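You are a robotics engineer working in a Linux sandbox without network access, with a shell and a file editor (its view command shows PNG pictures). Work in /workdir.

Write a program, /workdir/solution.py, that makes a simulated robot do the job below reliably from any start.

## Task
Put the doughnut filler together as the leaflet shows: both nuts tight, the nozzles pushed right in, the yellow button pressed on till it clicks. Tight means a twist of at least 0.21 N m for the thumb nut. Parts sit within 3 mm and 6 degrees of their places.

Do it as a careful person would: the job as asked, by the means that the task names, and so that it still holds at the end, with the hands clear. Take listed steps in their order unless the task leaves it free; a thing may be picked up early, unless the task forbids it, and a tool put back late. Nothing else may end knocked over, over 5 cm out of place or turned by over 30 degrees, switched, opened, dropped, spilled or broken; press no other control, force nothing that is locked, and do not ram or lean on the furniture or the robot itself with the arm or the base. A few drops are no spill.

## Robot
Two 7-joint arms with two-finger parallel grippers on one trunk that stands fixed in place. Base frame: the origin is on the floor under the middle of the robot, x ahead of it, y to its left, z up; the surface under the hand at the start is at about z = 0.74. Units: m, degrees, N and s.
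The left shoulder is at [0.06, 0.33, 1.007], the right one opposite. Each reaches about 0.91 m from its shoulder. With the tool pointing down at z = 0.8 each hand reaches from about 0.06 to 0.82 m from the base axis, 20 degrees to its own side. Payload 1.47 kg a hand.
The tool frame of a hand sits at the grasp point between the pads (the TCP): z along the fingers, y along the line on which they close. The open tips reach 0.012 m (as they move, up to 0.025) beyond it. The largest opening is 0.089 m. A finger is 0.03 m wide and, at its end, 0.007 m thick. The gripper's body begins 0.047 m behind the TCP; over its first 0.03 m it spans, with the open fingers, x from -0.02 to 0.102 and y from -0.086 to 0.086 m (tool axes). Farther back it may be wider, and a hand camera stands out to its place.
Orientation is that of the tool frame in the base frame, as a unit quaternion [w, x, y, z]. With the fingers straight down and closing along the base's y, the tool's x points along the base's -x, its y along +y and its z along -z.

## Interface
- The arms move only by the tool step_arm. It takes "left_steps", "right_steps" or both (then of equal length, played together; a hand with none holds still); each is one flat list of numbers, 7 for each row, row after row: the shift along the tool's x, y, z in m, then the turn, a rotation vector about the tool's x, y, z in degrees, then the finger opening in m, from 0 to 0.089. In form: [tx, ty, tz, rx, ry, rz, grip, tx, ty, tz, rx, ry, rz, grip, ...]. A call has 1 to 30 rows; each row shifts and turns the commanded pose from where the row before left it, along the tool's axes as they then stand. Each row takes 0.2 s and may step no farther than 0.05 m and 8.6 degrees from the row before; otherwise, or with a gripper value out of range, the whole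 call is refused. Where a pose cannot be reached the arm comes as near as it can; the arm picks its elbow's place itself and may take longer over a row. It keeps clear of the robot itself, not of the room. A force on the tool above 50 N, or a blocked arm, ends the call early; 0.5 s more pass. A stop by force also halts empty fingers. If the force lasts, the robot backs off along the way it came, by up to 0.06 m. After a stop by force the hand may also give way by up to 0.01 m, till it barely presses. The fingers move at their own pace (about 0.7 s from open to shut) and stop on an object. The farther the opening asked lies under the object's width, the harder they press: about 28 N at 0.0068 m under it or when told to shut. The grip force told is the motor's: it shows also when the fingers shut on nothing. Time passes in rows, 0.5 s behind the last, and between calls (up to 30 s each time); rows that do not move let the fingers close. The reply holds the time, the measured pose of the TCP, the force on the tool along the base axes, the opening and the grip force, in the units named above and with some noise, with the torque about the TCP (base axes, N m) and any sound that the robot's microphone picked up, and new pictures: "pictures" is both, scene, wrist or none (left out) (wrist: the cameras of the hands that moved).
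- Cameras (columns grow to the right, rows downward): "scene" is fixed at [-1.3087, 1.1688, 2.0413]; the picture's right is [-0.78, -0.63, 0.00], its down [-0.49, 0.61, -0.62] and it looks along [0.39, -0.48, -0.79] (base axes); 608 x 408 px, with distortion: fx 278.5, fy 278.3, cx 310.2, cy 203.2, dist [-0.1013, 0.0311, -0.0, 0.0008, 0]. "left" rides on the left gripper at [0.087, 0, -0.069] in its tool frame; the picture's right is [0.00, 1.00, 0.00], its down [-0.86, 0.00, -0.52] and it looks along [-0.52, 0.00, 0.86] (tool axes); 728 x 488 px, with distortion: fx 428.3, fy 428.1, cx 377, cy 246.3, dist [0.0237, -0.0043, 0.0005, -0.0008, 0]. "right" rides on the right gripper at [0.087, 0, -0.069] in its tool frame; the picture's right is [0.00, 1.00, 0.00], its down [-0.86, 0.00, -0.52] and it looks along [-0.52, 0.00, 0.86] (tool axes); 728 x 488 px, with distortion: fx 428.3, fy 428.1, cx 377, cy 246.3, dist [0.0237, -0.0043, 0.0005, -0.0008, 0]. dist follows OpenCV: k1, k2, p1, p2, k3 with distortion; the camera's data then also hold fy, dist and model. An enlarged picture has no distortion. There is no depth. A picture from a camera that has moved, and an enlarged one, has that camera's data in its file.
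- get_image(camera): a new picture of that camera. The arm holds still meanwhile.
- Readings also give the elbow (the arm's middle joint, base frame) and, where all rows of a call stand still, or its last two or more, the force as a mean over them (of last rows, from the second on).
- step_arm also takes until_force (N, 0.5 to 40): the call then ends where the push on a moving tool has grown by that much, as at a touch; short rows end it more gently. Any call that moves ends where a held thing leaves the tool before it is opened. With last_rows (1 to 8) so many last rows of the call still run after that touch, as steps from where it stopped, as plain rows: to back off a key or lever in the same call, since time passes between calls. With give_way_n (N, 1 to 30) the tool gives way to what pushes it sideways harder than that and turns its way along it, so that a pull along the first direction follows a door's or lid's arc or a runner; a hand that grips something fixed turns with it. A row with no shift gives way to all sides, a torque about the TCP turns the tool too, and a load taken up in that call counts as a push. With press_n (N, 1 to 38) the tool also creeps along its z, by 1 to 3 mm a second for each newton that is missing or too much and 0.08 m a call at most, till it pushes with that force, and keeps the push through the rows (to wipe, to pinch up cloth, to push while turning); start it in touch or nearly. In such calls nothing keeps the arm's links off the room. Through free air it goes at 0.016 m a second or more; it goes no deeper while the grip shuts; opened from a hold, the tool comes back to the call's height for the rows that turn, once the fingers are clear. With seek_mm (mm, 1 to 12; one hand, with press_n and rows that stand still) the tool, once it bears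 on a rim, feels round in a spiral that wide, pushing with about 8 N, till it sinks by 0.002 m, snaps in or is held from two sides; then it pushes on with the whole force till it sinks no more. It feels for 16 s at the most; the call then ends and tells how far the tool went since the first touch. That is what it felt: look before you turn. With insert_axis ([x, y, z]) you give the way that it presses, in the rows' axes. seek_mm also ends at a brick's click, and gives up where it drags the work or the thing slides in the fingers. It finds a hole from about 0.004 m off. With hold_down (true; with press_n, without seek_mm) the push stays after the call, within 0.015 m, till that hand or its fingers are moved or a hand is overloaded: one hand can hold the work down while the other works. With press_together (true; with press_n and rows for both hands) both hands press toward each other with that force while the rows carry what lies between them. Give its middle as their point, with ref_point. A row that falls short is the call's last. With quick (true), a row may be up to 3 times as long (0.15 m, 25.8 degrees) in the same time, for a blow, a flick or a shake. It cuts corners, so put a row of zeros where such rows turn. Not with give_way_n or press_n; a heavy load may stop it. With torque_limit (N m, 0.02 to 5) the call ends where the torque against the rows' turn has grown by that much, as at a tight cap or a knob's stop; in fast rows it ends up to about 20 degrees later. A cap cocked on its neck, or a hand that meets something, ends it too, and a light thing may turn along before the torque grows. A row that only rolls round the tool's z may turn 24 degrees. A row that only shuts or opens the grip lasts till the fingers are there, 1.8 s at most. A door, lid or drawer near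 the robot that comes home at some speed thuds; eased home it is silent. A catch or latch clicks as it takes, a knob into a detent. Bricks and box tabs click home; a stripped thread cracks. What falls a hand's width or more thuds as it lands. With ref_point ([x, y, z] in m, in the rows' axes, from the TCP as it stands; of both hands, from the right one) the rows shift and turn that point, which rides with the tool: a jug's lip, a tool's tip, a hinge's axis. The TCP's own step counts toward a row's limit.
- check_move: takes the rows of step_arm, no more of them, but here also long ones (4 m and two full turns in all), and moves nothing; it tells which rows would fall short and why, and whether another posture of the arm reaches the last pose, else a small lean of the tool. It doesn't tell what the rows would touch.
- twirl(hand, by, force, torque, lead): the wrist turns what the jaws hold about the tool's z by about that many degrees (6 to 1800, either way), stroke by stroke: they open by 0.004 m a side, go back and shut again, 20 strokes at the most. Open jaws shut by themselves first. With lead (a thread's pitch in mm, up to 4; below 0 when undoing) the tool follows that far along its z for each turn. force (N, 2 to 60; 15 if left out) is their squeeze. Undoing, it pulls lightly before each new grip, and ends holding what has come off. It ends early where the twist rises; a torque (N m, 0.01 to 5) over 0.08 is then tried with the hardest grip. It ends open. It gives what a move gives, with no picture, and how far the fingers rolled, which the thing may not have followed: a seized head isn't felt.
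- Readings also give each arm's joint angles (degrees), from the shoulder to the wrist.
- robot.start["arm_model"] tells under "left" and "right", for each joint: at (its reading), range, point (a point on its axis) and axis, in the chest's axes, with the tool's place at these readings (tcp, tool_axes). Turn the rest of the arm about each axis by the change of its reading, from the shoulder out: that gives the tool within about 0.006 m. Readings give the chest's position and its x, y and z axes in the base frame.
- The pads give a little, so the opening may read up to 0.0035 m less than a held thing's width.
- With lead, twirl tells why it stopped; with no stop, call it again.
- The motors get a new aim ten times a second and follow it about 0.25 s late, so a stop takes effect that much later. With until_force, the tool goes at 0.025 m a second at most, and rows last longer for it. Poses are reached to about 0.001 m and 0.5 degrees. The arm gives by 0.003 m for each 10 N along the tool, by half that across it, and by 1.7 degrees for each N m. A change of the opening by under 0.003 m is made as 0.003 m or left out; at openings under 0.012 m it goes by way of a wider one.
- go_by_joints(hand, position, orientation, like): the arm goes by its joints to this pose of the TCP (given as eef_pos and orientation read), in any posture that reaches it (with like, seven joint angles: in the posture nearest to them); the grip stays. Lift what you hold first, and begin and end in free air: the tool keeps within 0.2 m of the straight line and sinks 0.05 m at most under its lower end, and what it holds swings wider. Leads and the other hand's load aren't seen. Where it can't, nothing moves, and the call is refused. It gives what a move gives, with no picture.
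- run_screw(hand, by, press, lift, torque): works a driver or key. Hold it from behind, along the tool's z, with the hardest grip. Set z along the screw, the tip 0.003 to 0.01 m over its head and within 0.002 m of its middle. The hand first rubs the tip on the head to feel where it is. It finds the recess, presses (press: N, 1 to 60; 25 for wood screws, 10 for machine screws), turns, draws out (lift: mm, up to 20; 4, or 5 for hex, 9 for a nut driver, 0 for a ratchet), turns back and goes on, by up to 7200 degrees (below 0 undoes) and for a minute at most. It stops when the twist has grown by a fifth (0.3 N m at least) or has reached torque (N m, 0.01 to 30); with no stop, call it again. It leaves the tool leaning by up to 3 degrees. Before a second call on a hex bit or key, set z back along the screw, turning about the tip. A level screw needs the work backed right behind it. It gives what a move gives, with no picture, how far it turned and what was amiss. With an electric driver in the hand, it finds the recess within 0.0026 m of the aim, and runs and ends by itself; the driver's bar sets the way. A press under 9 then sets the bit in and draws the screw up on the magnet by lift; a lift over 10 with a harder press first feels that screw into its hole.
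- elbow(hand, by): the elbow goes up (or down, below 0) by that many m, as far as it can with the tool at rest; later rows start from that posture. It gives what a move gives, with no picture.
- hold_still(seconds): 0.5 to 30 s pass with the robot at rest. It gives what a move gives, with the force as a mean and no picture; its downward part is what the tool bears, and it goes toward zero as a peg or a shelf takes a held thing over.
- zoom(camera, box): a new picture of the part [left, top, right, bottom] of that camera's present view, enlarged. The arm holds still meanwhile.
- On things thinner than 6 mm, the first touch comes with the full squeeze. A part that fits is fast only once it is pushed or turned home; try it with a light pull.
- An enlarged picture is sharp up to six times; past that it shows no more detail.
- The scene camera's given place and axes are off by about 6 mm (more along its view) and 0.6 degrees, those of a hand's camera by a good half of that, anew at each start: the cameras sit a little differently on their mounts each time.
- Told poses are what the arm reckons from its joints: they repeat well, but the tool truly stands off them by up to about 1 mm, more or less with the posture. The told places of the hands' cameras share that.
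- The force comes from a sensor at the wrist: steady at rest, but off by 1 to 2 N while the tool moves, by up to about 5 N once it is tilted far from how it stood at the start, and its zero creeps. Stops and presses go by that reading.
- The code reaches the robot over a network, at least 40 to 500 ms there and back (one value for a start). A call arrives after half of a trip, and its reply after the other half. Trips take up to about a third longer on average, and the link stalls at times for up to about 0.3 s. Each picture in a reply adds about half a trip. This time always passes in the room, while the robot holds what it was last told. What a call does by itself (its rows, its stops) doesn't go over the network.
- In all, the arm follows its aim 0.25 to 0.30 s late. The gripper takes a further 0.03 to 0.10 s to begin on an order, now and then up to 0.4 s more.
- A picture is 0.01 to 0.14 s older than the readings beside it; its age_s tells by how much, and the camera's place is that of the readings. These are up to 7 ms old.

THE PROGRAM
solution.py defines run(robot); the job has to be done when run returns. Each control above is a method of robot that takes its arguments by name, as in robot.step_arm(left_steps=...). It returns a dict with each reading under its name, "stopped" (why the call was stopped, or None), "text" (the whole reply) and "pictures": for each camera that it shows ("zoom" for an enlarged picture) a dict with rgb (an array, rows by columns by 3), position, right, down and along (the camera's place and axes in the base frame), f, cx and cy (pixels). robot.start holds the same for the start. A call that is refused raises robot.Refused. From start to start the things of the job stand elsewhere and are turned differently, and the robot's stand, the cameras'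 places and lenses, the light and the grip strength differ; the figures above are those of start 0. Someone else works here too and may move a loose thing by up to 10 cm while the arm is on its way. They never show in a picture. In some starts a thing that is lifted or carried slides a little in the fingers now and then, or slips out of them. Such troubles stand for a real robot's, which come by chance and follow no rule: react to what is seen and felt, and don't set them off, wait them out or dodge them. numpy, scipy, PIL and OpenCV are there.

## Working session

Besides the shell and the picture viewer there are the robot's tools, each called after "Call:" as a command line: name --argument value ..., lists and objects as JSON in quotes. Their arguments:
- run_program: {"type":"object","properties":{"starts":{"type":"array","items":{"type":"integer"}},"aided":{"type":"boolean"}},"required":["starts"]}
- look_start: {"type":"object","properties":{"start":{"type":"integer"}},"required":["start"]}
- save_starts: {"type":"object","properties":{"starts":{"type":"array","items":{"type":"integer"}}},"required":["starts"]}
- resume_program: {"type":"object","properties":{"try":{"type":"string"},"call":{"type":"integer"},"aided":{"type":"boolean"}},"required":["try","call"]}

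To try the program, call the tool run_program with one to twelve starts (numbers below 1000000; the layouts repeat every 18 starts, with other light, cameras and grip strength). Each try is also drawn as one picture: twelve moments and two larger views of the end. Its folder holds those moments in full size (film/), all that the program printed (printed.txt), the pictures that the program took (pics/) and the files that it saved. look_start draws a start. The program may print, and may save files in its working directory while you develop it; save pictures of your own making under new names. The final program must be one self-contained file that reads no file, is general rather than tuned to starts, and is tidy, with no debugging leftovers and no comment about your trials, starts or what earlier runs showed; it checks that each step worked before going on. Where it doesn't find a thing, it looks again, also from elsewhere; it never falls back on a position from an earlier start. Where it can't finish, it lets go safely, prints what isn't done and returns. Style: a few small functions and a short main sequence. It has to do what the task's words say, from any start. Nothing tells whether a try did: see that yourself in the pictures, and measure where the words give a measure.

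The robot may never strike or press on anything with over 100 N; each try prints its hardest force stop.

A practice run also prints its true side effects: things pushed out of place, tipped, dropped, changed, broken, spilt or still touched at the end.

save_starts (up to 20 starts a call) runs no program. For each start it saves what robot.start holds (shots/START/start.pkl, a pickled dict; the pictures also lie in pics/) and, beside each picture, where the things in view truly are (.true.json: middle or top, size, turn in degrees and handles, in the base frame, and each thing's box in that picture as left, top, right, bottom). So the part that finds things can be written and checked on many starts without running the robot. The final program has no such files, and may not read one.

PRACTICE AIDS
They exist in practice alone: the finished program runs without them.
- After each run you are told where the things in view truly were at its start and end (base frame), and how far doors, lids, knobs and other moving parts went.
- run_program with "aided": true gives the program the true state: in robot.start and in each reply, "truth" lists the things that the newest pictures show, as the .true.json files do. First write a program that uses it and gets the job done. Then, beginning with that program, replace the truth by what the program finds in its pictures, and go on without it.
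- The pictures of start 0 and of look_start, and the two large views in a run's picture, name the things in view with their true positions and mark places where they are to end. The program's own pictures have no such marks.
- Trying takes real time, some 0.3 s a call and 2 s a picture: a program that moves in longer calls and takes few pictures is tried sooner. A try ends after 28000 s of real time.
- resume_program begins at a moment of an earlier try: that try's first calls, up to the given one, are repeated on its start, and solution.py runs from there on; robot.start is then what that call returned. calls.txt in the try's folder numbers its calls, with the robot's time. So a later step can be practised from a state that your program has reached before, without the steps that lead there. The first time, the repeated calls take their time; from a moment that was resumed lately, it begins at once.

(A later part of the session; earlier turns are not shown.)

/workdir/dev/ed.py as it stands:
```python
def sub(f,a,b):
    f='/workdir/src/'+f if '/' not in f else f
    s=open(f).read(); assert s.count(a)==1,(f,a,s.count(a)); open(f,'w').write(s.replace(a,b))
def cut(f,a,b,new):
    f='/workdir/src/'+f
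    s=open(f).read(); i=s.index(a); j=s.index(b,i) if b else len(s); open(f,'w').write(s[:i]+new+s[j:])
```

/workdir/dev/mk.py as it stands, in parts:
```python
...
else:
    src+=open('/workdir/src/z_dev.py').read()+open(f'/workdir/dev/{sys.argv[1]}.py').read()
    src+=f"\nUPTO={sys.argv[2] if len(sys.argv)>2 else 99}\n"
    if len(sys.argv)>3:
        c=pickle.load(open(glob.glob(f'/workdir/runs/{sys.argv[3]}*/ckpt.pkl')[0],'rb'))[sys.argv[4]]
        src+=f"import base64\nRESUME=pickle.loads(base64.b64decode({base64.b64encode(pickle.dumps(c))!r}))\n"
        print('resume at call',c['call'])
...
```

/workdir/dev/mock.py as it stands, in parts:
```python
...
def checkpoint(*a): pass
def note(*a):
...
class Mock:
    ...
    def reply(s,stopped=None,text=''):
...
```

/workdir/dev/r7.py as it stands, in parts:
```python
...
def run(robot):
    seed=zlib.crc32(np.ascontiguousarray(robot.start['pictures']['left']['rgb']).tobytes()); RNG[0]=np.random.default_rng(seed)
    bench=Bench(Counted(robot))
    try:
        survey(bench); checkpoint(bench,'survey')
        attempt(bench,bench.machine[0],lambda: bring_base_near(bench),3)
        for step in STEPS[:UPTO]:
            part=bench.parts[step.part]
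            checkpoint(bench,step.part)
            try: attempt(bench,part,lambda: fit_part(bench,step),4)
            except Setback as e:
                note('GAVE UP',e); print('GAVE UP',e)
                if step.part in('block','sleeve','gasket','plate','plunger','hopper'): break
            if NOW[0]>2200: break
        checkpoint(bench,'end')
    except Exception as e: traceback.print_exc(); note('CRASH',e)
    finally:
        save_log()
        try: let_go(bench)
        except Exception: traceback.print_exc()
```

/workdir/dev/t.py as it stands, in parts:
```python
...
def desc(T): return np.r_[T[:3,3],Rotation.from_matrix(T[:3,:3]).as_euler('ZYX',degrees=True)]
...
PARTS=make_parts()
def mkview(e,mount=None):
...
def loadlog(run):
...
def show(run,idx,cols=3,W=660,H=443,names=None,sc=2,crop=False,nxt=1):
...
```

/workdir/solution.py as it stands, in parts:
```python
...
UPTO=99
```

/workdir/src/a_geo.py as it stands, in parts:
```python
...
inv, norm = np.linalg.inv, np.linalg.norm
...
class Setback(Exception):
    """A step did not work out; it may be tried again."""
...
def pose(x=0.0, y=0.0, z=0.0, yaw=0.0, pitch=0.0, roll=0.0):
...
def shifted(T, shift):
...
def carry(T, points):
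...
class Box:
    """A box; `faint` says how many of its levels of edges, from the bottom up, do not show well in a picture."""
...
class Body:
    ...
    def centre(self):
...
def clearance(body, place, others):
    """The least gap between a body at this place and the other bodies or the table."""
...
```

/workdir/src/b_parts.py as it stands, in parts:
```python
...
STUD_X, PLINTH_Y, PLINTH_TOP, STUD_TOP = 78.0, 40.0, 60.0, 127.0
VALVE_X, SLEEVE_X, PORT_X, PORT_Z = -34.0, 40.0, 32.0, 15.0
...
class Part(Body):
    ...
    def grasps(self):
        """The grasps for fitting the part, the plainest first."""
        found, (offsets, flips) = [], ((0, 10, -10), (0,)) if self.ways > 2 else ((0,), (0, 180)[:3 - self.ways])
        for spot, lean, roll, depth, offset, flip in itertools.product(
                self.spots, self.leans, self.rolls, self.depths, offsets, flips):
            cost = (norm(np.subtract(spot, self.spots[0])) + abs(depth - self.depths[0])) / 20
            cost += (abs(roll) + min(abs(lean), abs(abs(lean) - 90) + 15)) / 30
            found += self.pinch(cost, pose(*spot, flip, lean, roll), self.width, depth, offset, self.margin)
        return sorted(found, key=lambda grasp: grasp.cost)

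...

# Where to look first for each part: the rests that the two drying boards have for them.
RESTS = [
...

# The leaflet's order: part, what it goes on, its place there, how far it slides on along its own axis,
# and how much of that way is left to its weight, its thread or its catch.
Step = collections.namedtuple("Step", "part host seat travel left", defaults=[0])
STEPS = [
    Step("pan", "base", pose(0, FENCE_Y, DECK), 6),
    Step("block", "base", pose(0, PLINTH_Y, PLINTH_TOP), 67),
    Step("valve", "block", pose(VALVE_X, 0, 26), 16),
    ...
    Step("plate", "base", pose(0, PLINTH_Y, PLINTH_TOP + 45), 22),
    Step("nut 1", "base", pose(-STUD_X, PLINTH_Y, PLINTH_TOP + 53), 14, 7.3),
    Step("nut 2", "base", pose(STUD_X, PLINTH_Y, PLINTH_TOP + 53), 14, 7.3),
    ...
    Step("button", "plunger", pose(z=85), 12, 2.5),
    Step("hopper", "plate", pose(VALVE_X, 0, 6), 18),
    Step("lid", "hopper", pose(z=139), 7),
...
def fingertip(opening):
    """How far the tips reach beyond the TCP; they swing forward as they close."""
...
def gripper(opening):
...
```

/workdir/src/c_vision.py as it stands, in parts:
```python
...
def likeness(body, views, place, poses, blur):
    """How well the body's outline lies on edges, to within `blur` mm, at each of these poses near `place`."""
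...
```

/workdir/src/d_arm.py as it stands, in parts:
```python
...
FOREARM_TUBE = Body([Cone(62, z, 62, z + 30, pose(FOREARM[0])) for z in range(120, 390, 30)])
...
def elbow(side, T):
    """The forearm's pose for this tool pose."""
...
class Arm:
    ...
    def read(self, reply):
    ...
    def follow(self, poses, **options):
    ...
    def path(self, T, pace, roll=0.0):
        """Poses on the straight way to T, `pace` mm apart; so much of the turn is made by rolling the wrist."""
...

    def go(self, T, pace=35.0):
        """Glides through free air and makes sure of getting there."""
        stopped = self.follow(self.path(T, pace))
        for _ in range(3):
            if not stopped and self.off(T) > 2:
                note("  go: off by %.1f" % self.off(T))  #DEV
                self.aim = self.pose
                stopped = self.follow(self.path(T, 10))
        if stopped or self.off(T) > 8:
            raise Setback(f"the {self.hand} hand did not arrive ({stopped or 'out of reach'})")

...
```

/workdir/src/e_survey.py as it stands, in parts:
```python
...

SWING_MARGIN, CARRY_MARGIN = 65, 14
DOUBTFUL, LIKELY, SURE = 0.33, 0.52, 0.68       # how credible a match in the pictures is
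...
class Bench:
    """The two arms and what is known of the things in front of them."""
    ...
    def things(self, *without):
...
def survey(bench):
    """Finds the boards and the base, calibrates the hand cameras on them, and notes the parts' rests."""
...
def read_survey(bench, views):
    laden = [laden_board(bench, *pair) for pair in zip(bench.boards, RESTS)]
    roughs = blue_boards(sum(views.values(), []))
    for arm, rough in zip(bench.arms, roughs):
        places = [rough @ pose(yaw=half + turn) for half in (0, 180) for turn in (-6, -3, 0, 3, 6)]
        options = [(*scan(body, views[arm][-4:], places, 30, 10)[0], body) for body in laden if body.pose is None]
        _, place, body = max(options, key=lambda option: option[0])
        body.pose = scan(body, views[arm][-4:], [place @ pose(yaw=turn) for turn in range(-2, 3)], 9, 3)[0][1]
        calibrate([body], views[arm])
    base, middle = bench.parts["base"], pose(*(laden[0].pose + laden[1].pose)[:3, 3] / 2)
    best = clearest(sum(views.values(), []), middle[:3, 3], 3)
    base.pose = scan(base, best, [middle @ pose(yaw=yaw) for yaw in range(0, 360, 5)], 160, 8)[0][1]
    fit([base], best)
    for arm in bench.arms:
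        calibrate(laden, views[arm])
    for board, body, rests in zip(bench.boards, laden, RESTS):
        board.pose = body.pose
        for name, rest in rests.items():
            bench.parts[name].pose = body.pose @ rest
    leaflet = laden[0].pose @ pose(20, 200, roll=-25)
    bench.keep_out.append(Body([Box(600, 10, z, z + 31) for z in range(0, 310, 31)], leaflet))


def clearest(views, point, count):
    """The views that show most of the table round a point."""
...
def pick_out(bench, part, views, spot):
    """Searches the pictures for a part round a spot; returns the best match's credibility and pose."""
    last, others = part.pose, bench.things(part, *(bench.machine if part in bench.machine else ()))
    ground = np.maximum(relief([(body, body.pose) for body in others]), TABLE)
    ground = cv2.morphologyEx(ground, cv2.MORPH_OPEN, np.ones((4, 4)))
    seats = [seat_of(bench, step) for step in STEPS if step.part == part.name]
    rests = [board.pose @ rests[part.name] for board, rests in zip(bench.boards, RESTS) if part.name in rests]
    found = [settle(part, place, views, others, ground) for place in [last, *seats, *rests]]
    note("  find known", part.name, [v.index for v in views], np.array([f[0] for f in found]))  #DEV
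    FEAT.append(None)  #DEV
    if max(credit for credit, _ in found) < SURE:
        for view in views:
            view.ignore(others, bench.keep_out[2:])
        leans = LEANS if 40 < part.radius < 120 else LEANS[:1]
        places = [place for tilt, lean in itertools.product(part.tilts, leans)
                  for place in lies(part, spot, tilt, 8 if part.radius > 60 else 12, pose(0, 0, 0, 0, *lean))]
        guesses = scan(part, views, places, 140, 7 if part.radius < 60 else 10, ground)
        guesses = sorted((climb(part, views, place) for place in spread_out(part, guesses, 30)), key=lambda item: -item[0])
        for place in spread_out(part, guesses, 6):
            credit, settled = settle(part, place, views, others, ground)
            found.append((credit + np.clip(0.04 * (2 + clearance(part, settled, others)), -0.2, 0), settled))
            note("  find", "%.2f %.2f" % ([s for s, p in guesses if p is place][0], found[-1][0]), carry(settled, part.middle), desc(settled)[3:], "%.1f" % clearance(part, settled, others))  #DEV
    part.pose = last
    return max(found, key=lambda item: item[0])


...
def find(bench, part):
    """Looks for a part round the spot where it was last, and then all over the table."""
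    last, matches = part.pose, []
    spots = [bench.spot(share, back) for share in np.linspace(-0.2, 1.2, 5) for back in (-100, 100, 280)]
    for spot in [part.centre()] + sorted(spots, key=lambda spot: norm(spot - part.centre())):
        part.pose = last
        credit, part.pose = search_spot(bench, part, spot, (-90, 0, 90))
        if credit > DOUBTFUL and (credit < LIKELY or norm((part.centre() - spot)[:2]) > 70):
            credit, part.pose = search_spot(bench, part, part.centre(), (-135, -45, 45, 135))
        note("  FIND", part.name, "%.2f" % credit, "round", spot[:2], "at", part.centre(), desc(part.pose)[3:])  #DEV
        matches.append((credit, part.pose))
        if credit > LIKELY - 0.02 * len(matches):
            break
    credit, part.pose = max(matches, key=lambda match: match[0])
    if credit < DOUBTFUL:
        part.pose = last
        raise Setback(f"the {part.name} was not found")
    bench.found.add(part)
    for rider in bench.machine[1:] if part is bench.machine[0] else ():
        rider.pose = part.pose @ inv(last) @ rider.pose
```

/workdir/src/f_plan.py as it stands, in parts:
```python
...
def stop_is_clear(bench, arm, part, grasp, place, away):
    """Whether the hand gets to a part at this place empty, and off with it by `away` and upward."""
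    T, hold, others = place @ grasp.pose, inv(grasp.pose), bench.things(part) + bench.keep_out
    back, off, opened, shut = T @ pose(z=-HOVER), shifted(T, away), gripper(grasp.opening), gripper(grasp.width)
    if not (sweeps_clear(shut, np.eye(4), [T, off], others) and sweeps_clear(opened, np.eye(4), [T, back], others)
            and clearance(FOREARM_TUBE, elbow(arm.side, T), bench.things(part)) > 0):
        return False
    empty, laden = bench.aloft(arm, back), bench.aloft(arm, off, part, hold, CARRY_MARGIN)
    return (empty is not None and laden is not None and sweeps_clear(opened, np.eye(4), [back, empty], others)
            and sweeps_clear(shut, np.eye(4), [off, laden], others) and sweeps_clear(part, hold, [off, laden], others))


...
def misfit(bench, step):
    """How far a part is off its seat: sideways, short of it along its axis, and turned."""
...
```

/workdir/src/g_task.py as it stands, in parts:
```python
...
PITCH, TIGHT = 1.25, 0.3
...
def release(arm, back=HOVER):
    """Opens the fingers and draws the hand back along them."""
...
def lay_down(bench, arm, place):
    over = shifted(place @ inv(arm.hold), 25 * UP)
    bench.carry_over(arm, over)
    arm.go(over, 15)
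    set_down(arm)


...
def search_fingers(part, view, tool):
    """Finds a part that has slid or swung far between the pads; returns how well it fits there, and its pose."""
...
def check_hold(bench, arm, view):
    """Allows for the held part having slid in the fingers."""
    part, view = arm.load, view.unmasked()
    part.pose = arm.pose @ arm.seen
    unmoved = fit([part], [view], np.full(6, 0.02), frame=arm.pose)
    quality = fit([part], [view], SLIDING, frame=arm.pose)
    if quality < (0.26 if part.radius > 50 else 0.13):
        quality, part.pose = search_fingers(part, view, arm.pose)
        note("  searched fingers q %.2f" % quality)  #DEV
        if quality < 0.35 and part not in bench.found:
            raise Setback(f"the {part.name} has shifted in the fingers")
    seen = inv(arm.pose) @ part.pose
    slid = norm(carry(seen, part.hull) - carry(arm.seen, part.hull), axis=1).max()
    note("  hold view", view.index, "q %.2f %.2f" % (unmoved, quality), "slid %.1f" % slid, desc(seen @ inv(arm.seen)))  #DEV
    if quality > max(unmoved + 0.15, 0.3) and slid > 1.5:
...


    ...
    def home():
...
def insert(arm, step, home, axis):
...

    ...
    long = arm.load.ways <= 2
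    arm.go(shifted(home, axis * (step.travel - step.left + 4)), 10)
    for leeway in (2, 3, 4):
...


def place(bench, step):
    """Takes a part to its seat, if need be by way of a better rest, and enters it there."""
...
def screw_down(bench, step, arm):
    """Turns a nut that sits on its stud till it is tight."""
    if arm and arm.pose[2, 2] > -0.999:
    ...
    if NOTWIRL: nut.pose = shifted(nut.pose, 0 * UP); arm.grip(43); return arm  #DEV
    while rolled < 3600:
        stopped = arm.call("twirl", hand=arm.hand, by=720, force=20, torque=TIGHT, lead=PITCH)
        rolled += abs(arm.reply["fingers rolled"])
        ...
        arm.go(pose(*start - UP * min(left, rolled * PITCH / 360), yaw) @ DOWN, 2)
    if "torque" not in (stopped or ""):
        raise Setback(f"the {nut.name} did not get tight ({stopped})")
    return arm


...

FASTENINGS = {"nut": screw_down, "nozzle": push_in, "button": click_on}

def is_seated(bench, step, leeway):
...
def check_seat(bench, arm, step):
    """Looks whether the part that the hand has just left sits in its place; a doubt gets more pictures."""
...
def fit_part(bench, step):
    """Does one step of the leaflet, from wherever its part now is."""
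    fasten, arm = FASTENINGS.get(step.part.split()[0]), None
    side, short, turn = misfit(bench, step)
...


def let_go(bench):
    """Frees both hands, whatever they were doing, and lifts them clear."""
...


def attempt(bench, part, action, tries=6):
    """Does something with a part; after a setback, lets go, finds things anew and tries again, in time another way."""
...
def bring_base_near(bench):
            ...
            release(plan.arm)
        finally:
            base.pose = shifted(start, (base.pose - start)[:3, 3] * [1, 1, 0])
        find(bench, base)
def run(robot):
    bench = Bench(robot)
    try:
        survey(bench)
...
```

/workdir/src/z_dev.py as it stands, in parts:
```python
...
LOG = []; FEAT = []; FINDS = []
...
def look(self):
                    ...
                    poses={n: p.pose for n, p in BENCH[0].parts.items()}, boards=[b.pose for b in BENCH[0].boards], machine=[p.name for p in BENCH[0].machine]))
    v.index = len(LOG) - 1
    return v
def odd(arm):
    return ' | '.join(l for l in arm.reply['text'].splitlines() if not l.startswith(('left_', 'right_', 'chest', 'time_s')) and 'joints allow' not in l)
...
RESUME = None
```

```bash
cd /workdir; export OMP_NUM_THREADS=1; cat > dev/fam.py <<'E'
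exec(open('/workdir/dev/t.py').read())
import re,os
for d in sorted(glob.glob('/workdir/runs/024*')+glob.glob('/workdir/runs/029*')):
    run=d.split('/')[-1]; L=loadlog(run); f=d+'/notes.txt' if os.path.exists(d+'/notes.txt') else d+'/printed.txt'
    M={e['hand']:e['mount'] for e in L}
    V=[mkview(e,M[e['hand']]) for e in L if e['boards'][0] is None]; e0=L[len(V)]
    last=None
    for l in open(f):
        m=re.search(r'FIND (.*) ([\d.]+) round \[(.*)\] at \[(.*)\] \[(.*)\]',l)
        if m and float(m[2])>0.3 and m[1]!='base':
            p=PARTS[m[1]]; c=np.array(m[4].split(),float); T=pose(0,0,0,*np.array(m[5].split(),float)); T=shifted(T,c-carry(T,p.middle)); spot=np.r_[np.array(m[3].split(),float),762]
            if last is not None and norm(c-last)<4: continue
            last=c
            W=clearest(V,c,3); R=e0['poses'][p.name]
            print(f"\n{run[-3:]} {p.name:8s} {m[2]} old {likeness(p,W,T,T[None],1.5)[0]:5.2f} rest {likeness(p,clearest(V,R[:3,3],3),R,R[None],1.5)[0]:.2f} d_rest {norm(c-carry(R,p.middle)):3.0f} d_spot {norm((c-spot)[:2]):3.0f}",c.round(),end='')
        if last is not None and 'lifted' in l: print(' TRUE',end=''); last=None
E
python3 dev/fam.py > /tmp/fam.txt 2>&1; wc -l /tmp/fam.txt; grep -v TRUE /tmp/fam.txt; echo; grep TRUE /tmp/fam.txt | sed 's/nut /nut/; s/nozzle /nozzle/' | awk '{printf "%s %s %s o%s r%s d%s s%s | ", $1,$2,$3,$5,$7,$9,$11}'
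```

```text
122 /tmp/fam.txt

100 block    0.86 old  0.01 rest 0.83 d_rest 197 d_spot 126 [808.  98. 775.]
101 nozzle 1 0.46 old -0.05 rest 0.44 d_rest 131 d_spot 107 [494. 192. 770.]
101 nozzle 1 0.32 old  0.02 rest 0.44 d_rest 357 d_spot  66 [400. -65. 776.]
101 button   0.32 old  0.02 rest 0.81 d_rest 329 d_spot 167 [605.  39. 762.]
102 pan      0.62 old -0.02 rest 0.69 d_rest 279 d_spot   7 [503.  80. 792.]
102 pan      0.59 old  0.05 rest 0.69 d_rest 281 d_spot   6 [512.  81. 796.]
102 nozzle 1 0.35 old  0.01 rest 0.45 d_rest 156 d_spot  60 [623. 221. 759.]
102 nozzle 1 0.33 old  0.14 rest 0.45 d_rest 314 d_spot  98 [561. 560. 748.]
102 lid      0.66 old -0.00 rest 0.78 d_rest 162 d_spot  25 [666. -36. 758.]
103 block    0.96 old -0.02 rest 0.85 d_rest  52 d_spot   1 [551. 279. 783.]
106 hopper   0.88 old  0.01 rest 0.69 d_rest 270 d_spot   1 [ 402. -201.  813.]
108 plunger  0.53 old -0.01 rest 0.65 d_rest  68 d_spot  53 [ 360. -325.  770.]
108 plunger  0.42 old -0.01 rest 0.65 d_rest  69 d_spot   4 [ 362. -321.  770.]
109 pan      0.44 old  0.49 rest 0.66 d_rest 195 d_spot  57 [ 409. -329.  810.]
109 sleeve   0.39 old  0.05 rest 0.86 d_rest 356 d_spot 191 [ 221. -326.  752.]
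109 sleeve   0.36 old  0.10 rest 0.86 d_rest 317 d_spot  71 [ 250. -356.  752.]
109 sleeve   0.31 old  0.06 rest 0.86 d_rest 321 d_spot  65 [ 504. -350.  765.]
109 sleeve   0.36 old  0.08 rest 0.86 d_rest 324 d_spot 263 [ 219. -363.  752.]
109 sleeve   0.37 old  0.23 rest 0.86 d_rest 832 d_spot 134 [419. 185. 751.]
109 sleeve   0.32 old  0.01 rest 0.86 d_rest 325 d_spot  87 [ 246. -348.  754.]
109 sleeve   0.39 old  0.24 rest 0.86 d_rest 270 d_spot 146 [ 224. -423.  752.]
109 sleeve   0.31 old  0.02 rest 0.86 d_rest 325 d_spot  56 [ 336. -328.  836.]
109 sleeve   0.33 old  0.09 rest 0.86 d_rest 357 d_spot 232 [ 218. -326.  752.]
109 sleeve   0.39 old  0.26 rest 0.86 d_rest 848 d_spot 140 [406. 203. 752.]
204 gasket   0.84 old -0.01 rest 0.82 d_rest  93 d_spot  10 [366.  86. 771.]
204 plunger  0.39 old  0.02 rest 0.66 d_rest  92 d_spot  26 [ 423. -340.  770.]
204 plunger  0.36 old -0.02 rest 0.66 d_rest 556 d_spot 246 [171.  54. 748.]
204 plunger  0.76 old  0.29 rest 0.66 d_rest 513 d_spot 186 [715.  11. 748.]
204 plunger  0.65 old  0.11 rest 0.66 d_rest 514 d_spot   3 [719.  11. 748.]
204 plunger  0.45 old  0.18 rest 0.66 d_rest 571 d_spot 148 [860. -30. 770.]
204 plunger  0.54 old  0.10 rest 0.66 d_rest 514 d_spot  94 [720.  10. 748.]
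206 nozzle 1 0.54 old  0.03 rest 0.51 d_rest 165 d_spot  36 [727. 186. 748.]
208 nut 2    0.59 old  0.01 rest 0.86 d_rest 263 d_spot   2 [690. -77. 877.]
210 lid      0.57 old  0.03 rest 0.77 d_rest 380 d_spot   1 [ 596.   90. 1009.]

101 valve 0.95 o-0.04 r0.84 d172 s0 | 101 nut1 0.87 o0.04 r0.82 d70 s67 | 101 nut1 0.85 o-0.00 r0.82 d88 s0 | 101 nozzle1 0.50 o-0.06 r0.44 d129 s100 | 101 nozzle1 0.60 o-0.02 r0.44 d549 s15 | 101 button 0.66 o0.01 r0.81 d330 s68 | 101 lid 0.82 o0.02 r0.76 d77 s77 | 102 pan 0.61 o0.08 r0.69 d278 s9 | 102 block 0.95 o0.00 r0.79 d51 s1 | 102 valve 0.60 o0.01 r0.85 d252 s84 | 102 sleeve 0.84 o0.04 r0.85 d314 s1 | 102 nut2 0.77 o0.01 r0.80 d13 s0 | 102 nozzle1 0.31 o0.05 r0.45 d845 s145 | 102 plunger 0.78 o0.02 r0.66 d169 s7 | 103 pan 0.63 o0.01 r0.64 d149 s19 | 103 block 0.97 o-0.05 r0.85 d27 s69 | 103 sleeve 0.97 o0.05 r0.84 d26 s1 | 103 plate 0.85 o0.03 r0.82 d69 s1 | 103 plate 0.68 o-0.02 r0.82 d111 s28 | 103 plate 0.87 o-0.02 r0.82 d110 s1 | 104 block 0.94 o-0.02 r0.81 d44 s44 | 104 block 0.99 o-0.02 r0.81 d43 s1 | 104 gasket 0.90 o-0.03 r0.85 d49 s1 | 104 nut1 0.47 o0.03 r0.80 d124 s18 | 104 nut1 0.53 o0.01 r0.80 d113 s6 | 104 nut2 0.72 o0.01 r0.82 d170 s41 | 104 nut2 0.78 o-0.03 r0.82 d575 s0 | 104 nozzle2 0.51 o0.00 r0.48 d304 s112 | 104 plunger 0.65 o0.04 r0.61 d102 s1 | 104 hopper 0.71 o0.53 r0.03 d138 s134 | 104 lid 0.58 o0.00 r0.67 d94 s10 | 105 pan 0.79 o0.14 r0.65 d18 s0 | 105 pan 0.58 o0.06 r0.65 d331 s57 | 105 valve 0.88 o0.00 r0.88 d136 s7 | 105 sleeve 0.71 o0.17 r0.87 d227 s15 | 105 sleeve 0.72 o0.06 r0.87 d514 s3 | 105 sleeve 0.83 o0.01 r0.87 d515 s1 | 105 gasket 0.79 o0.06 r0.82 d232 s2 | 105 nut2 0.58 o0.09 r0.85 d122 s10 | 105 button 0.89 o0.01 r0.80 d156 s127 | 105 button 0.83 o-0.02 r0.80 d321 s1 | 105 hopper 0.73 o0.01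 r0.72 d50 s46 | 105 lid 0.72 o0.01 r0.79 d39 s39 | 106 sleeve 0.91 o-0.01 r0.82 d194 s1 | 106 nut2 0.83 o-0.01 r0.82 d180 s81 | 106 nut2 0.85 o-0.01 r0.82 d180 s1 | 106 nut2 0.71 o0.05 r0.82 d86 s1 | 106 button 0.32 o0.12 r0.78 d296 s125 | 106 hopper 0.84 o0.03 r0.69 d198 s5 | 106 hopper 0.88 o-0.00 r0.69 d272 s1 | 106 hopper 0.85 o0.01 r0.69 d157 s2 | 106 hopper 0.88 o-0.00 r0.69 d272 s1 | 106 hopper 0.79 o0.02 r0.69 d156 s0 | 106 hopper 0.88 o0.01 r0.69 d271 s1 | 106 hopper 0.77 o0.01 r0.69 d263 s1 | 106 hopper 0.83 o0.02 r0.69 d156 s0 | 106 hopper 0.86 o0.01 r0.69 d271 s0 | 106 hopper 0.85 o0.01 r0.69 d156 s1 | 106 hopper 0.88 o0.02 r0.69 d270 s2 | 106 hopper 0.78 o-0.01 r0.69 d154 s2 | 107 pan 0.81 o0.02 r0.67 d64 s1 | 107 block 0.79 o0.03 r0.80 d105 s15 | 107 sleeve 0.96 o-0.01 r0.86 d53 s1 | 107 plate 0.75 o0.03 r0.80 d140 s76 | 107 plate 0.86 o0.00 r0.80 d434 s2 | 107 nut1 0.81 o0.01 r0.80 d272 s105 | 107 nut1 0.84 o0.14 r0.80 d186 s1 | 107 nut2 0.81 o0.00 r0.86 d35 s2 | 107 button 0.86 o-0.00 r0.79 d13 s0 | 108 nut2 0.78 o-0.01 r0.85 d33 s1 | 109 pan 0.48 o0.49 r0.66 d194 s49 | 200 pan 0.71 o0.63 r0.65 d1 s0 | 200 block 0.98 o0.76 r0.85 d2 s3 | 200 plunger 0.63 o0.11 r0.62 d235 s40 | 200 button 0.83 o-0.03 r0.81 d21 s21 | 201 lid 0.75 o-0.01 r0.73 d91 s91 | 202 gasket 0.85 o0.02 r0.84 d60 s16 | 202 gasket 0.80 o0.13 r0.84 d270 s5 | 202 nozzle2 0.47 o-0.03 r0.48 d510 s1 | 204 gasket 0.87 o0.00 r0.82 d97 s2 | 206 plate 0.83 o0.82 r0.82 d1 s1 | 206 nozzle1 0.54 o0.03 r0.51 d160 s67 | 206 button 0.83 o0.80 r0.81 d1 s1 | 206 hopper 0.69 o0.43 r0.00 d142 s138 | 208 pan 0.58 o-0.01 r0.65 d110 s18 | 208 sleeve 0.94 o0.84 r0.85 d0 s0 | 208 gasket 0.88 o0.82 r0.81 d2 s1 | 209 plate 0.81 o0.81 r0.82 d1 s1 | 
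```

```bash
cd /workdir; export OMP_NUM_THREADS=1; cat > /tmp/q.py <<'E'
exec(open('/workdir/dev/t.py').read())
L=loadlog('029_start204')
for i in (36,40,44,48): print(i,desc(inv(L[i]['poses']['gasket'])@L[i]['pose']@pose(z=50)),L[i]['width'])
print(fingertip(52),fingertip(66),fingertip(44))
show('029_start204',[33,34,36,40,44,48],3,660,443,names=['gasket'],nxt=0)
E
python3 /tmp/q.py
```

```text
36 [  -0.22    0.51   22.59    0.31   -0.13 -179.99] 65.9
40 [  -0.02   -0.     23.14  179.85    0.14 -179.79] 65.9
44 [  -0.31    0.35   22.84 -179.9    -0.06  179.94] 65.5
48 [ 25.45  -0.07  20.17  -0.06  -0.1  179.9 ] 65.9
22.306787322488084 19.48737212663449 23.44155686354955
```

View /workdir/dev/a.png

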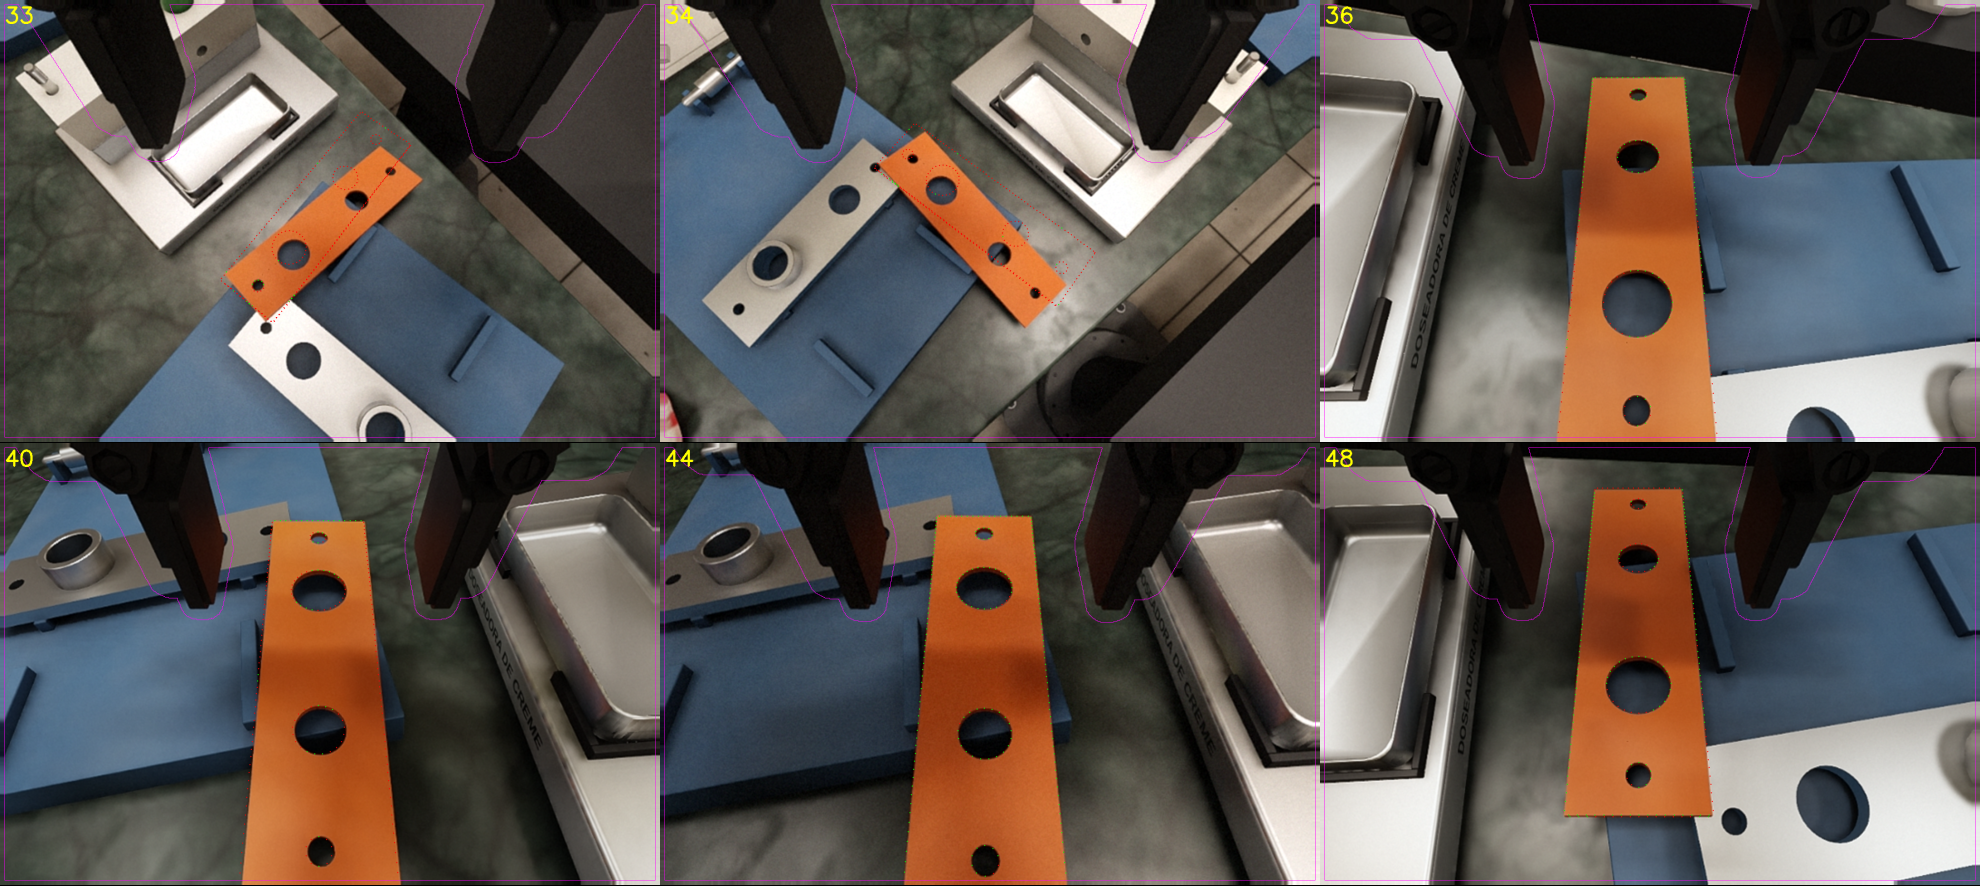

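```bash
cd /workdir; export OMP_NUM_THREADS=1; cat > /tmp/e.py <<'E'
exec(open('/workdir/dev/ed.py').read())
# nuts: both on before either is tightened
cut('b_parts.py',"# The leaflet's order:",'    Step("pan"','''# The leaflet's order: part, what it goes on, its place there, how far it slides on along its own axis,
# how much of that way is left to its weight, its thread or its catch, and how it is fastened.
# Neither nut is tightened till both are on, so that the plate stays level.
Step = collections.namedtuple("Step", "part host seat travel left fastening", defaults=[0, None])
STEPS = [
''')
cut('b_parts.py','    Step("nut 1", "base"','    Step("hopper"','''    Step("nut 1", "base", pose(-STUD_X, PLINTH_Y, PLINTH_TOP + 55.5), 11.5, 4.8, "run down"),
    Step("nut 2", "base", pose(STUD_X, PLINTH_Y, PLINTH_TOP + 53), 14, 7.3, "tighten"),
    Step("nut 1", "base", pose(-STUD_X, PLINTH_Y, PLINTH_TOP + 53), 14, 7.3, "tighten"),
    Step("nozzle 1", "block", pose(-PORT_X, -8, PORT_Z, roll=90), 20, 0, "push"),
    Step("nozzle 2", "block", pose(PORT_X, -8, PORT_Z, roll=90), 20, 0, "push"),
    Step("plunger", "sleeve", pose(), 32),
    Step("button", "plunger", pose(z=85), 12, 2.5, "click"),
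''')
sub('b_parts.py','''            cost += (abs(roll) + min(abs(lean), abs(abs(lean) - 90) + 15)) / 30
''','''            cost += (abs(roll) + min(abs(lean), abs(abs(lean) - 90) + 15)) / 30 + 3 * (depth < 2)
''')
sub('g_task.py','''"""Turns a nut that sits on its stud till it is tight."""''','''"""Turns a nut that sits on its stud down to its place, or on till it is tight."""''')
sub('g_task.py','''    while rolled < 3600:
''','''    while rolled < (3600 if step.fastening == "tighten" else 360 * left / PITCH):
''')
sub('g_task.py','''    if "torque" not in (stopped or ""):
''','''    if step.fastening == "tighten" and "torque" not in (stopped or ""):
''')
sub('g_task.py','''FASTENINGS = {"nut": screw_down, "nozzle": push_in, "button": click_on}''','''FASTENINGS = {"run down": screw_down, "tighten": screw_down, "push": push_in, "click": click_on}''')
cut('g_task.py','''    fasten, arm = FASTENINGS.get(''','''def let_go''','''    part, fasten, arm = bench.parts[step.part], FASTENINGS.get(step.fastening), None
    bench.machine = [body for body in bench.machine if body is not part]
    side, short, turn = misfit(bench, step)
    if not (side < 3.5 and turn < 8 and short < step.travel - 2 if fasten else is_seated(bench, step, 2.8)):
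        arm = place(bench, step)
    if fasten:
        arm = fasten(bench, step, arm)
    if arm:
        release(arm)
        check_seat(bench, arm, step)
    bench.machine.append(part)


''')
cut('g_task.py','''    bench = Bench(robot)
    try:''','''    finally:
        let_go''','''    bench, to_do = Bench(robot), list(STEPS)
    try:
        survey(bench)
        checkpoint(bench, "survey")  #DEV
        attempt(bench, bench.parts["base"], functools.partial(bring_base_near, bench))
        for step in STEPS:
            checkpoint(bench, label(step))  #DEV
            attempt(bench, bench.parts[step.part], functools.partial(fit_part, bench, step))
            to_do.pop(0)
    except Setback as setback:
        print(f"Not finished: {setback}. Still to be fitted: {', '.join({step.part: None for step in to_do})}.")
''')
# in-hand slides
cut('g_task.py','''    if quality < (0.26 if part.radius > 50 else 0.13):''','''    seen = inv(arm.pose) @ part.pose
    slid''','''    lost = quality < (0.26 if part.radius > 50 else 0.13)
    if lost or unmoved < 0.2:
        near, far = (quality, part.pose), search_fingers(part, view, arm.pose)
        quality, part.pose = far if lost or far[0] > max(quality + 0.2, 0.5) else near
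        note("  searched fingers q %.2f %.2f" % (near[0], far[0]))  #DEV
    if lost and quality < 0.35 and part not in bench.found:
        raise Setback(f"the {part.name} has shifted in the fingers")
''')
sub('e_survey.py','SWING_MARGIN, CARRY_MARGIN = 65, 14','SWING_MARGIN, CARRY_MARGIN = 65, 24')
sub('d_arm.py','''    def go(self, T, pace=35.0):
        """Glides through free air and makes sure of getting there."""
        stopped = self.follow(self.path(T, pace))''','''    def go(self, T, pace=35.0, **options):
        """Glides through free air and makes sure of getting there."""
        stopped = self.follow(self.path(T, pace), **options)''')
sub('d_arm.py','stopped = self.follow(self.path(T, 10))','stopped = self.follow(self.path(T, 10), **options)')
sub('g_task.py','''            break
        arm.go(over, 15)
    return home()''','''            break
        arm.go(over, 5, until_force=10)
    return home()''')
sub('g_task.py','arm.go(shifted(home, axis * (step.travel - step.left + 4)), 10)','arm.go(shifted(home, axis * (step.travel - step.left + 4)), 5, until_force=10)')
# searching
sub('e_survey.py','''    leaflet = laden[0].pose @ pose(20, 200, roll=-25)
    bench.keep_out.append(Body([Box(600, 10, z, z + 31) for z in range(0, 310, 31)], leaflet))
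''','''    bench.keep_out.append(leaflet_room(laden[0].pose))
''')
sub('b_parts.py','''# Where to look first for each part''','''def leaflet_room(board):
    """The room that the leaning leaflet and its foot may take up behind the board with the ribs."""
    sheet = [Box(600, 10, z, z + 31, pose(roll=-25)) for z in range(0, 310, 31)]
    return Body(sheet + [Box(600, 220, 0, 1, pose(0, 110))], board @ pose(20, 200))


# Where to look first for each part''')
cut('e_survey.py','''        matches.append((credit, part.pose))
        if credit > LIKELY''','''        part.pose = last
        raise''','''        misses = sum(norm(T[:3, 3] - part.centre()) < part.radius + 20 for _, T in bench.tried[1:])
        matches.append((credit - norm(part.centre() - carry(last, part.middle)) / 4000 - 0.06 * misses, credit, part.pose))
        if max(match[0] for match in matches) > LIKELY - 0.025 * len(matches) - 0.02:
            break
    _, credit, part.pose = max(matches, key=lambda match: match[0])
    if credit < DOUBTFUL:
''')
sub('e_survey.py','''"""Looks for a part round the spot where it was last, and then all over the table."""''','''"""Looks for a part round the spot where it was last, and then all over the table.

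    A match counts the less, the farther off it is and the more often a grip there has come to nothing.
    """''')
sub('f_plan.py','''            and clearance(FOREARM_TUBE, elbow(arm.side, T), bench.things(part)) > 0):
        return False''','''            and clearance(gripper((grasp.width + grasp.opening) / 2), T, others) > 0
            and clearance(FOREARM_TUBE, elbow(arm.side, T), bench.things(part)) > 0):
        return False''')
open('/workdir/src/z_dev.py','a').write("def label(step): return step.part + 'b' * (step is STEPS[8])\n")
E
python3 /tmp/e.py; grep -n "keep_out.append\|in bench.machine: continue\|checkpoint" dev/*.py | grep -v "^dev/[wxyz]\|r[1-5]" | cut -c1-170; sed -n '/^def find/,$p' src/e_survey.py; cat dev/mock.py | head -60
```

```text
dev/lay.py:14:    bench.keep_out.append(Body([Box(600, 10, z, z + 31) for z in range(0, 310, 31)], bench.boards[0].pose @ pose(20, 200, roll=-25)))
dev/mock.py:7:def checkpoint(*a): pass
dev/r6.py:9:            bench.keep_out.append(Body([Box(600, 10, z, z + 31) for z in range(0, 310, 31)], bench.boards[0].pose @ pose(20, 200, roll=-25)))
dev/r6.py:11:                if bench.parts[step.part] in bench.machine: continue
dev/r6.py:13:                checkpoint(bench,step.part); attempt(bench,bench.parts[step.part],lambda: fit_part(bench,step))
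dev/r6.py:17:    checkpoint(BENCH[0],'end')
dev/r7.py:17:        survey(bench); checkpoint(bench,'survey')
dev/r7.py:21:            checkpoint(bench,step.part)
dev/r7.py:27:        checkpoint(bench,'end')
dev/st.py:7:    bench.keep_out.append(Body([Box(600, 10, z, z + 31) for z in range(0, 310, 31)], bench.boards[0].pose @ pose(20, 200, roll=-25)))
def find(bench, part):
    """Looks for a part round the spot where it was last, and then all over the table.

    A match counts the less, the farther off it is and the more often a grip there has come to nothing.
    """
    last, matches = part.pose, []
    spots = [bench.spot(share, back) for share in np.linspace(-0.2, 1.2, 5) for back in (-100, 100, 280)]
    for spot in [part.centre()] + sorted(spots, key=lambda spot: norm(spot - part.centre())):
        part.pose = last
        credit, part.pose = search_spot(bench, part, spot, (-90, 0, 90))
        if credit > DOUBTFUL and (credit < LIKELY or norm((part.centre() - spot)[:2]) > 70):
            credit, part.pose = search_spot(bench, part, part.centre(), (-135, -45, 45, 135))
        note("  FIND", part.name, "%.2f" % credit, "round", spot[:2], "at", part.centre(), desc(part.pose)[3:])  #DEV
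        misses = sum(norm(T[:3, 3] - part.centre()) < part.radius + 20 for _, T in bench.tried[1:])
        matches.append((credit - norm(part.centre() - carry(last, part.middle)) / 4000 - 0.06 * misses, credit, part.pose))
        if max(match[0] for match in matches) > LIKELY - 0.025 * len(matches) - 0.02:
            break
    _, credit, part.pose = max(matches, key=lambda match: match[0])
    if credit < DOUBTFUL:
        part.pose = last
        raise Setback(f"the {part.name} was not found")
    bench.found.add(part)
    for rider in bench.machine[1:] if part is bench.machine[0] else ():
        rider.pose = part.pose @ inv(last) @ rider.pose
# kinematic dry run: python3 dev/mock.py layout...
exec(open('/workdir/dev/lay.py').read().split("if __name__")[0])
import traceback
NOTWIRL=False; VERB='-v' in sys.argv
def DROP(arm,poses): return False
def odd(arm): return ''
def checkpoint(*a): pass
def note(*a):
    if VERB or str(a[0]).startswith(('  carry by','relay','pull','  SETB')): print(*a)
class Dummy:
    index=0
    def unmasked(s): return s
def fit(*a,**k): return 0.8
def find(bench,part):
    on=min(b.distance(np.array([[*part.centre()[:2],750]]))[0] for b in bench.boards)<0
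    if part.name!='base': part.pose=shifted(part.pose,UP*(TABLE+BOARD_TOP*on-carry(part.pose,part.hull)[:,2].min()))
class Mock:
    class Refused(Exception): pass
    def __init__(s,bench):
        s.b=bench; s.T={a.hand:a.pose for a in bench.arms}; s.w={a.hand:89. for a in bench.arms}; s.t=0; s.q={h:list(FakeRobot.start[h+'_joint angles']) for h in s.T}; s.calls=0
    def reply(s,stopped=None,text=''):
        s.calls+=1; s.t+=0.7
        r=dict(stopped=stopped,text=text,time_s=s.t); r['fingers rolled']=900
        for h,T in s.T.items():
            q,_=posture(1 if h=='left' else -1,T)
            if q is not None: s.q[h]=list(q)
            r.update({h+'_eef_pos':T[:3,3]/1000,h+'_orientation':np.roll(Rotation.from_matrix(T[:3,:3]).as_quat(),1),h+'_width':s.w[h]/1000,h+'_ft_force':[0,0,0],h+'_moment':[0,0,0],h+'_grasp_force':0,h+'_joint angles':s.q[h]})
        return r
    def step_arm(s,left_steps=None,right_steps=None,pictures=None,**o):
        h='left' if left_steps else 'right'; rows=np.reshape(left_steps or right_steps,(-1,7)); assert 1<=len(rows)<=30
        for r in rows:
            assert norm(r[:3])<=0.05 and (norm(r[3:6])<=8.6 or (norm(r[3:5])<1e-6 and abs(r[5])<24)),r
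            s.T[h]=s.T[h]@twisted(np.r_[r[:3]*1000,r[3:6]]); s.t+=0.2
        p=min(s.b.parts.values(),key=lambda p:p.distance(s.T[h][None,:3,3]+s.T[h][None,:3,2]*(fingertip(p.width)-3))[0])
        a=s.b.arms[h=='right']; p=a.load or p
        s.w[h]=max(rows[-1,6]*1000,p.width if (a.load or p.distance(s.T[h][None,:3,3]+s.T[h][None,:3,2]*(fingertip(p.width)-3))[0]<30) else 0)
        return s.reply("force" if o.get("until_force")==5 and abs(rows[:,:3]).max()>0.0026 else None,text="heard: snap" if o.get('press_n',0)>=20 else '')
    def go_by_joints(s,hand,position,orientation,like):
        T=pose(*1000*np.array(position)); T[:3,:3]=Rotation.from_quat(np.roll(orientation,-1)).as_matrix(); s.T[hand]=T; s.t+=4; return s.reply()
    def twirl(s,hand,**k): s.t+=150; s.w[hand]=42; return s.reply('the twist at the wrist rose to the torque asked for')
Arm.look=lambda s:(s.play(np.zeros((1,6)),s.aim),Dummy())[1]
if __name__=='__main__':
  for n in [int(a) for a in sys.argv[1:] if a[0]!='-']:
    bench,th=layout(n); m=Mock(bench); t=time.time()
    for a in bench.arms: a.robot=m
    try:
        attempt(bench,bench.machine[0],lambda: bring_base_near(bench),2)
        for st in STEPS: attempt(bench,bench.parts[st.part],lambda: fit_part(bench,st),2)
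        let_go(bench)
    except Exception: traceback.print_exc()
    print('layout',n,'sim %.0f calls %d cpu %.0f'%(m.t,m.calls,time.time()-t),flush=True)
```

```bash
cd /workdir; export OMP_NUM_THREADS=1; cat > /tmp/e.py <<'E'
exec(open('/workdir/dev/ed.py').read())
sub('e_survey.py','''    for spot in [part.centre()] + sorted(spots, key=lambda spot: norm(spot - part.centre())):''','''    for count, spot in enumerate([part.centre()] + sorted(spots, key=lambda spot: norm(spot - part.centre()))):''')
cut('e_survey.py','''        misses = sum(''','''    bench.found.add''','''        if credit > DOUBTFUL:
            misses = sum(norm(T[:3, 3] - part.centre()) < part.radius + 20 for _, T in bench.tried[1:])
            matches.append((credit - norm(part.centre() - carry(last, part.middle)) / 4000 - 0.06 * misses, part.pose))
        if any(worth > LIKELY - 0.04 - 0.025 * count for worth, _ in matches):
            break
    _, part.pose = max(matches, key=lambda match: match[0], default=(0, last))
    if not matches:
        raise Setback(f"the {part.name} was not found")
''')
import re
for f in ('lay','r6','st','r7'):
    s=open(f'/workdir/dev/{f}.py').read()
    s=s.replace("Body([Box(600, 10, z, z + 31) for z in range(0, 310, 31)], bench.boards[0].pose @ pose(20, 200, roll=-25))","leaflet_room(bench.boards[0].pose)")
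    if f=='r6':
        s=s.replace("for step in STEPS[:UPTO]:\n                if bench.parts[step.part] in bench.machine: continue\n","for step in STEPS[[label(s) for s in STEPS].index(RESUME['name']):UPTO]:\n").replace("checkpoint(bench,step.part)","checkpoint(bench,label(step))")
    open(f'/workdir/dev/{f}.py','w').write(s)
s=open('/workdir/dev/mk.py').read().replace("[sys.argv[4]]\n","[sys.argv[4]]; c['name']=sys.argv[4]\n"); open('/workdir/dev/mk.py','w').write(s)
sub('z_dev.py','''    v.index = len(LOG) - 1
''','''    v.index = len(LOG) - 1
    if self.reply.get('truth'): note('    TRUTH', [(t['name'][-6:], [round(1000 * x) for x in t['centre']], t['yaw'], t['tilt'], t['foot_top_z']) for t in self.reply['truth'] if t['name'] in ('gasket', 'head plate', 'pump block')])
''')
E
python3 /tmp/e.py; python3 dev/mock.py 13 10 2>&1 | tail -20; python3 dev/mk.py r6 9 029_start208 "nut 1"
```

```text
pull room 61.86315740601173 {0: 0}
layout 13 sim 960 calls 280 cpu 32
pull room 47.13970184066976 {0: 0}
  carry by joints
layout 10 sim 979 calls 290 cpu 49
resume at call 214
```

Call:
resume_program --try "029_start208" --call 214 --aided true

```text
start 208: the program ran to its end; ended at 896 s after 68 calls; force stops 0; side effects: none; picture: runs/030_start208/film.png
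truly, at the start (base frame, m): doughnut filler base middle [0.636, -0.009, 0.804], turned -79.0 degrees; drip pan middle [0.553, -0.294, 0.772], turned -77.0 degrees; pump block middle [0.724, 0.277, 0.783], turned -91.0 degrees; red valve middle [0.584, -0.42, 0.775], turned -77.0 degrees; green sleeve middle [0.657, -0.404, 0.778], turned -77.0 degrees; gasket middle [0.536, 0.279, 0.771], turned -91.0 degrees; head plate middle [0.628, 0.278, 0.782], turned -91.0 degrees; custard hopper middle [0.747, -0.452, 0.813], turned 91.0 degrees; hopper lid middle [0.776, -0.224, 0.78], turned -77.0 degrees; plunger middle [0.705, -0.342, 0.792], turned -77.0 degrees; filling nozzle middle [0.805, 0.345, 0.779], turned -1.0 degrees; filling nozzle middle [0.803, 0.217, 0.779], turned -1.0 degrees; thumb nut middle [0.62, -0.238, 0.77], turned -77.0 degrees; thumb nut middle [0.637, -0.311, 0.77], turned -77.0 degrees; plunger button middle [0.686, -0.265, 0.776], turned -77.0 degrees; drying board middle [0.664, 0.278, 0.761], turned -91.0 degrees
truly, at the end (base frame, m): doughnut filler base middle [0.636, -0.009, 0.804], turned -78.0 degrees; drip pan middle [0.597, -0.017, 0.778], turned 101.0 degrees; pump block middle [0.675, -0.002, 0.821], turned -78.0 degrees; red valve middle [0.669, 0.032, 0.839], turned -33.0 degrees; green sleeve middle [0.683, -0.041, 0.842], turned 143.0 degrees; gasket middle [0.675, -0.002, 0.843], turned -78.0 degrees; head plate middle [0.675, -0.002, 0.857], turned -78.0 degrees; custard hopper middle [0.747, -0.452, 0.813], turned 91.0 degrees; hopper lid middle [0.776, -0.224, 0.78], turned -77.0 degrees; plunger middle [0.705, -0.342, 0.792], turned -77.0 degrees; filling nozzle middle [0.806, 0.345, 0.779], turned -1.0 degrees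; filling nozzle middle [0.804, 0.217, 0.779], turned -1.0 degrees; thumb nut middle [0.659, 0.075, 0.868], turned -61.0 degrees; thumb nut middle [0.691, -0.078, 0.868], turned -35.0 degrees; plunger button middle [0.686, -0.265, 0.776], turned -77.0 degrees; drying board middle [0.664, 0.278, 0.761], turned -91.0 degrees
```

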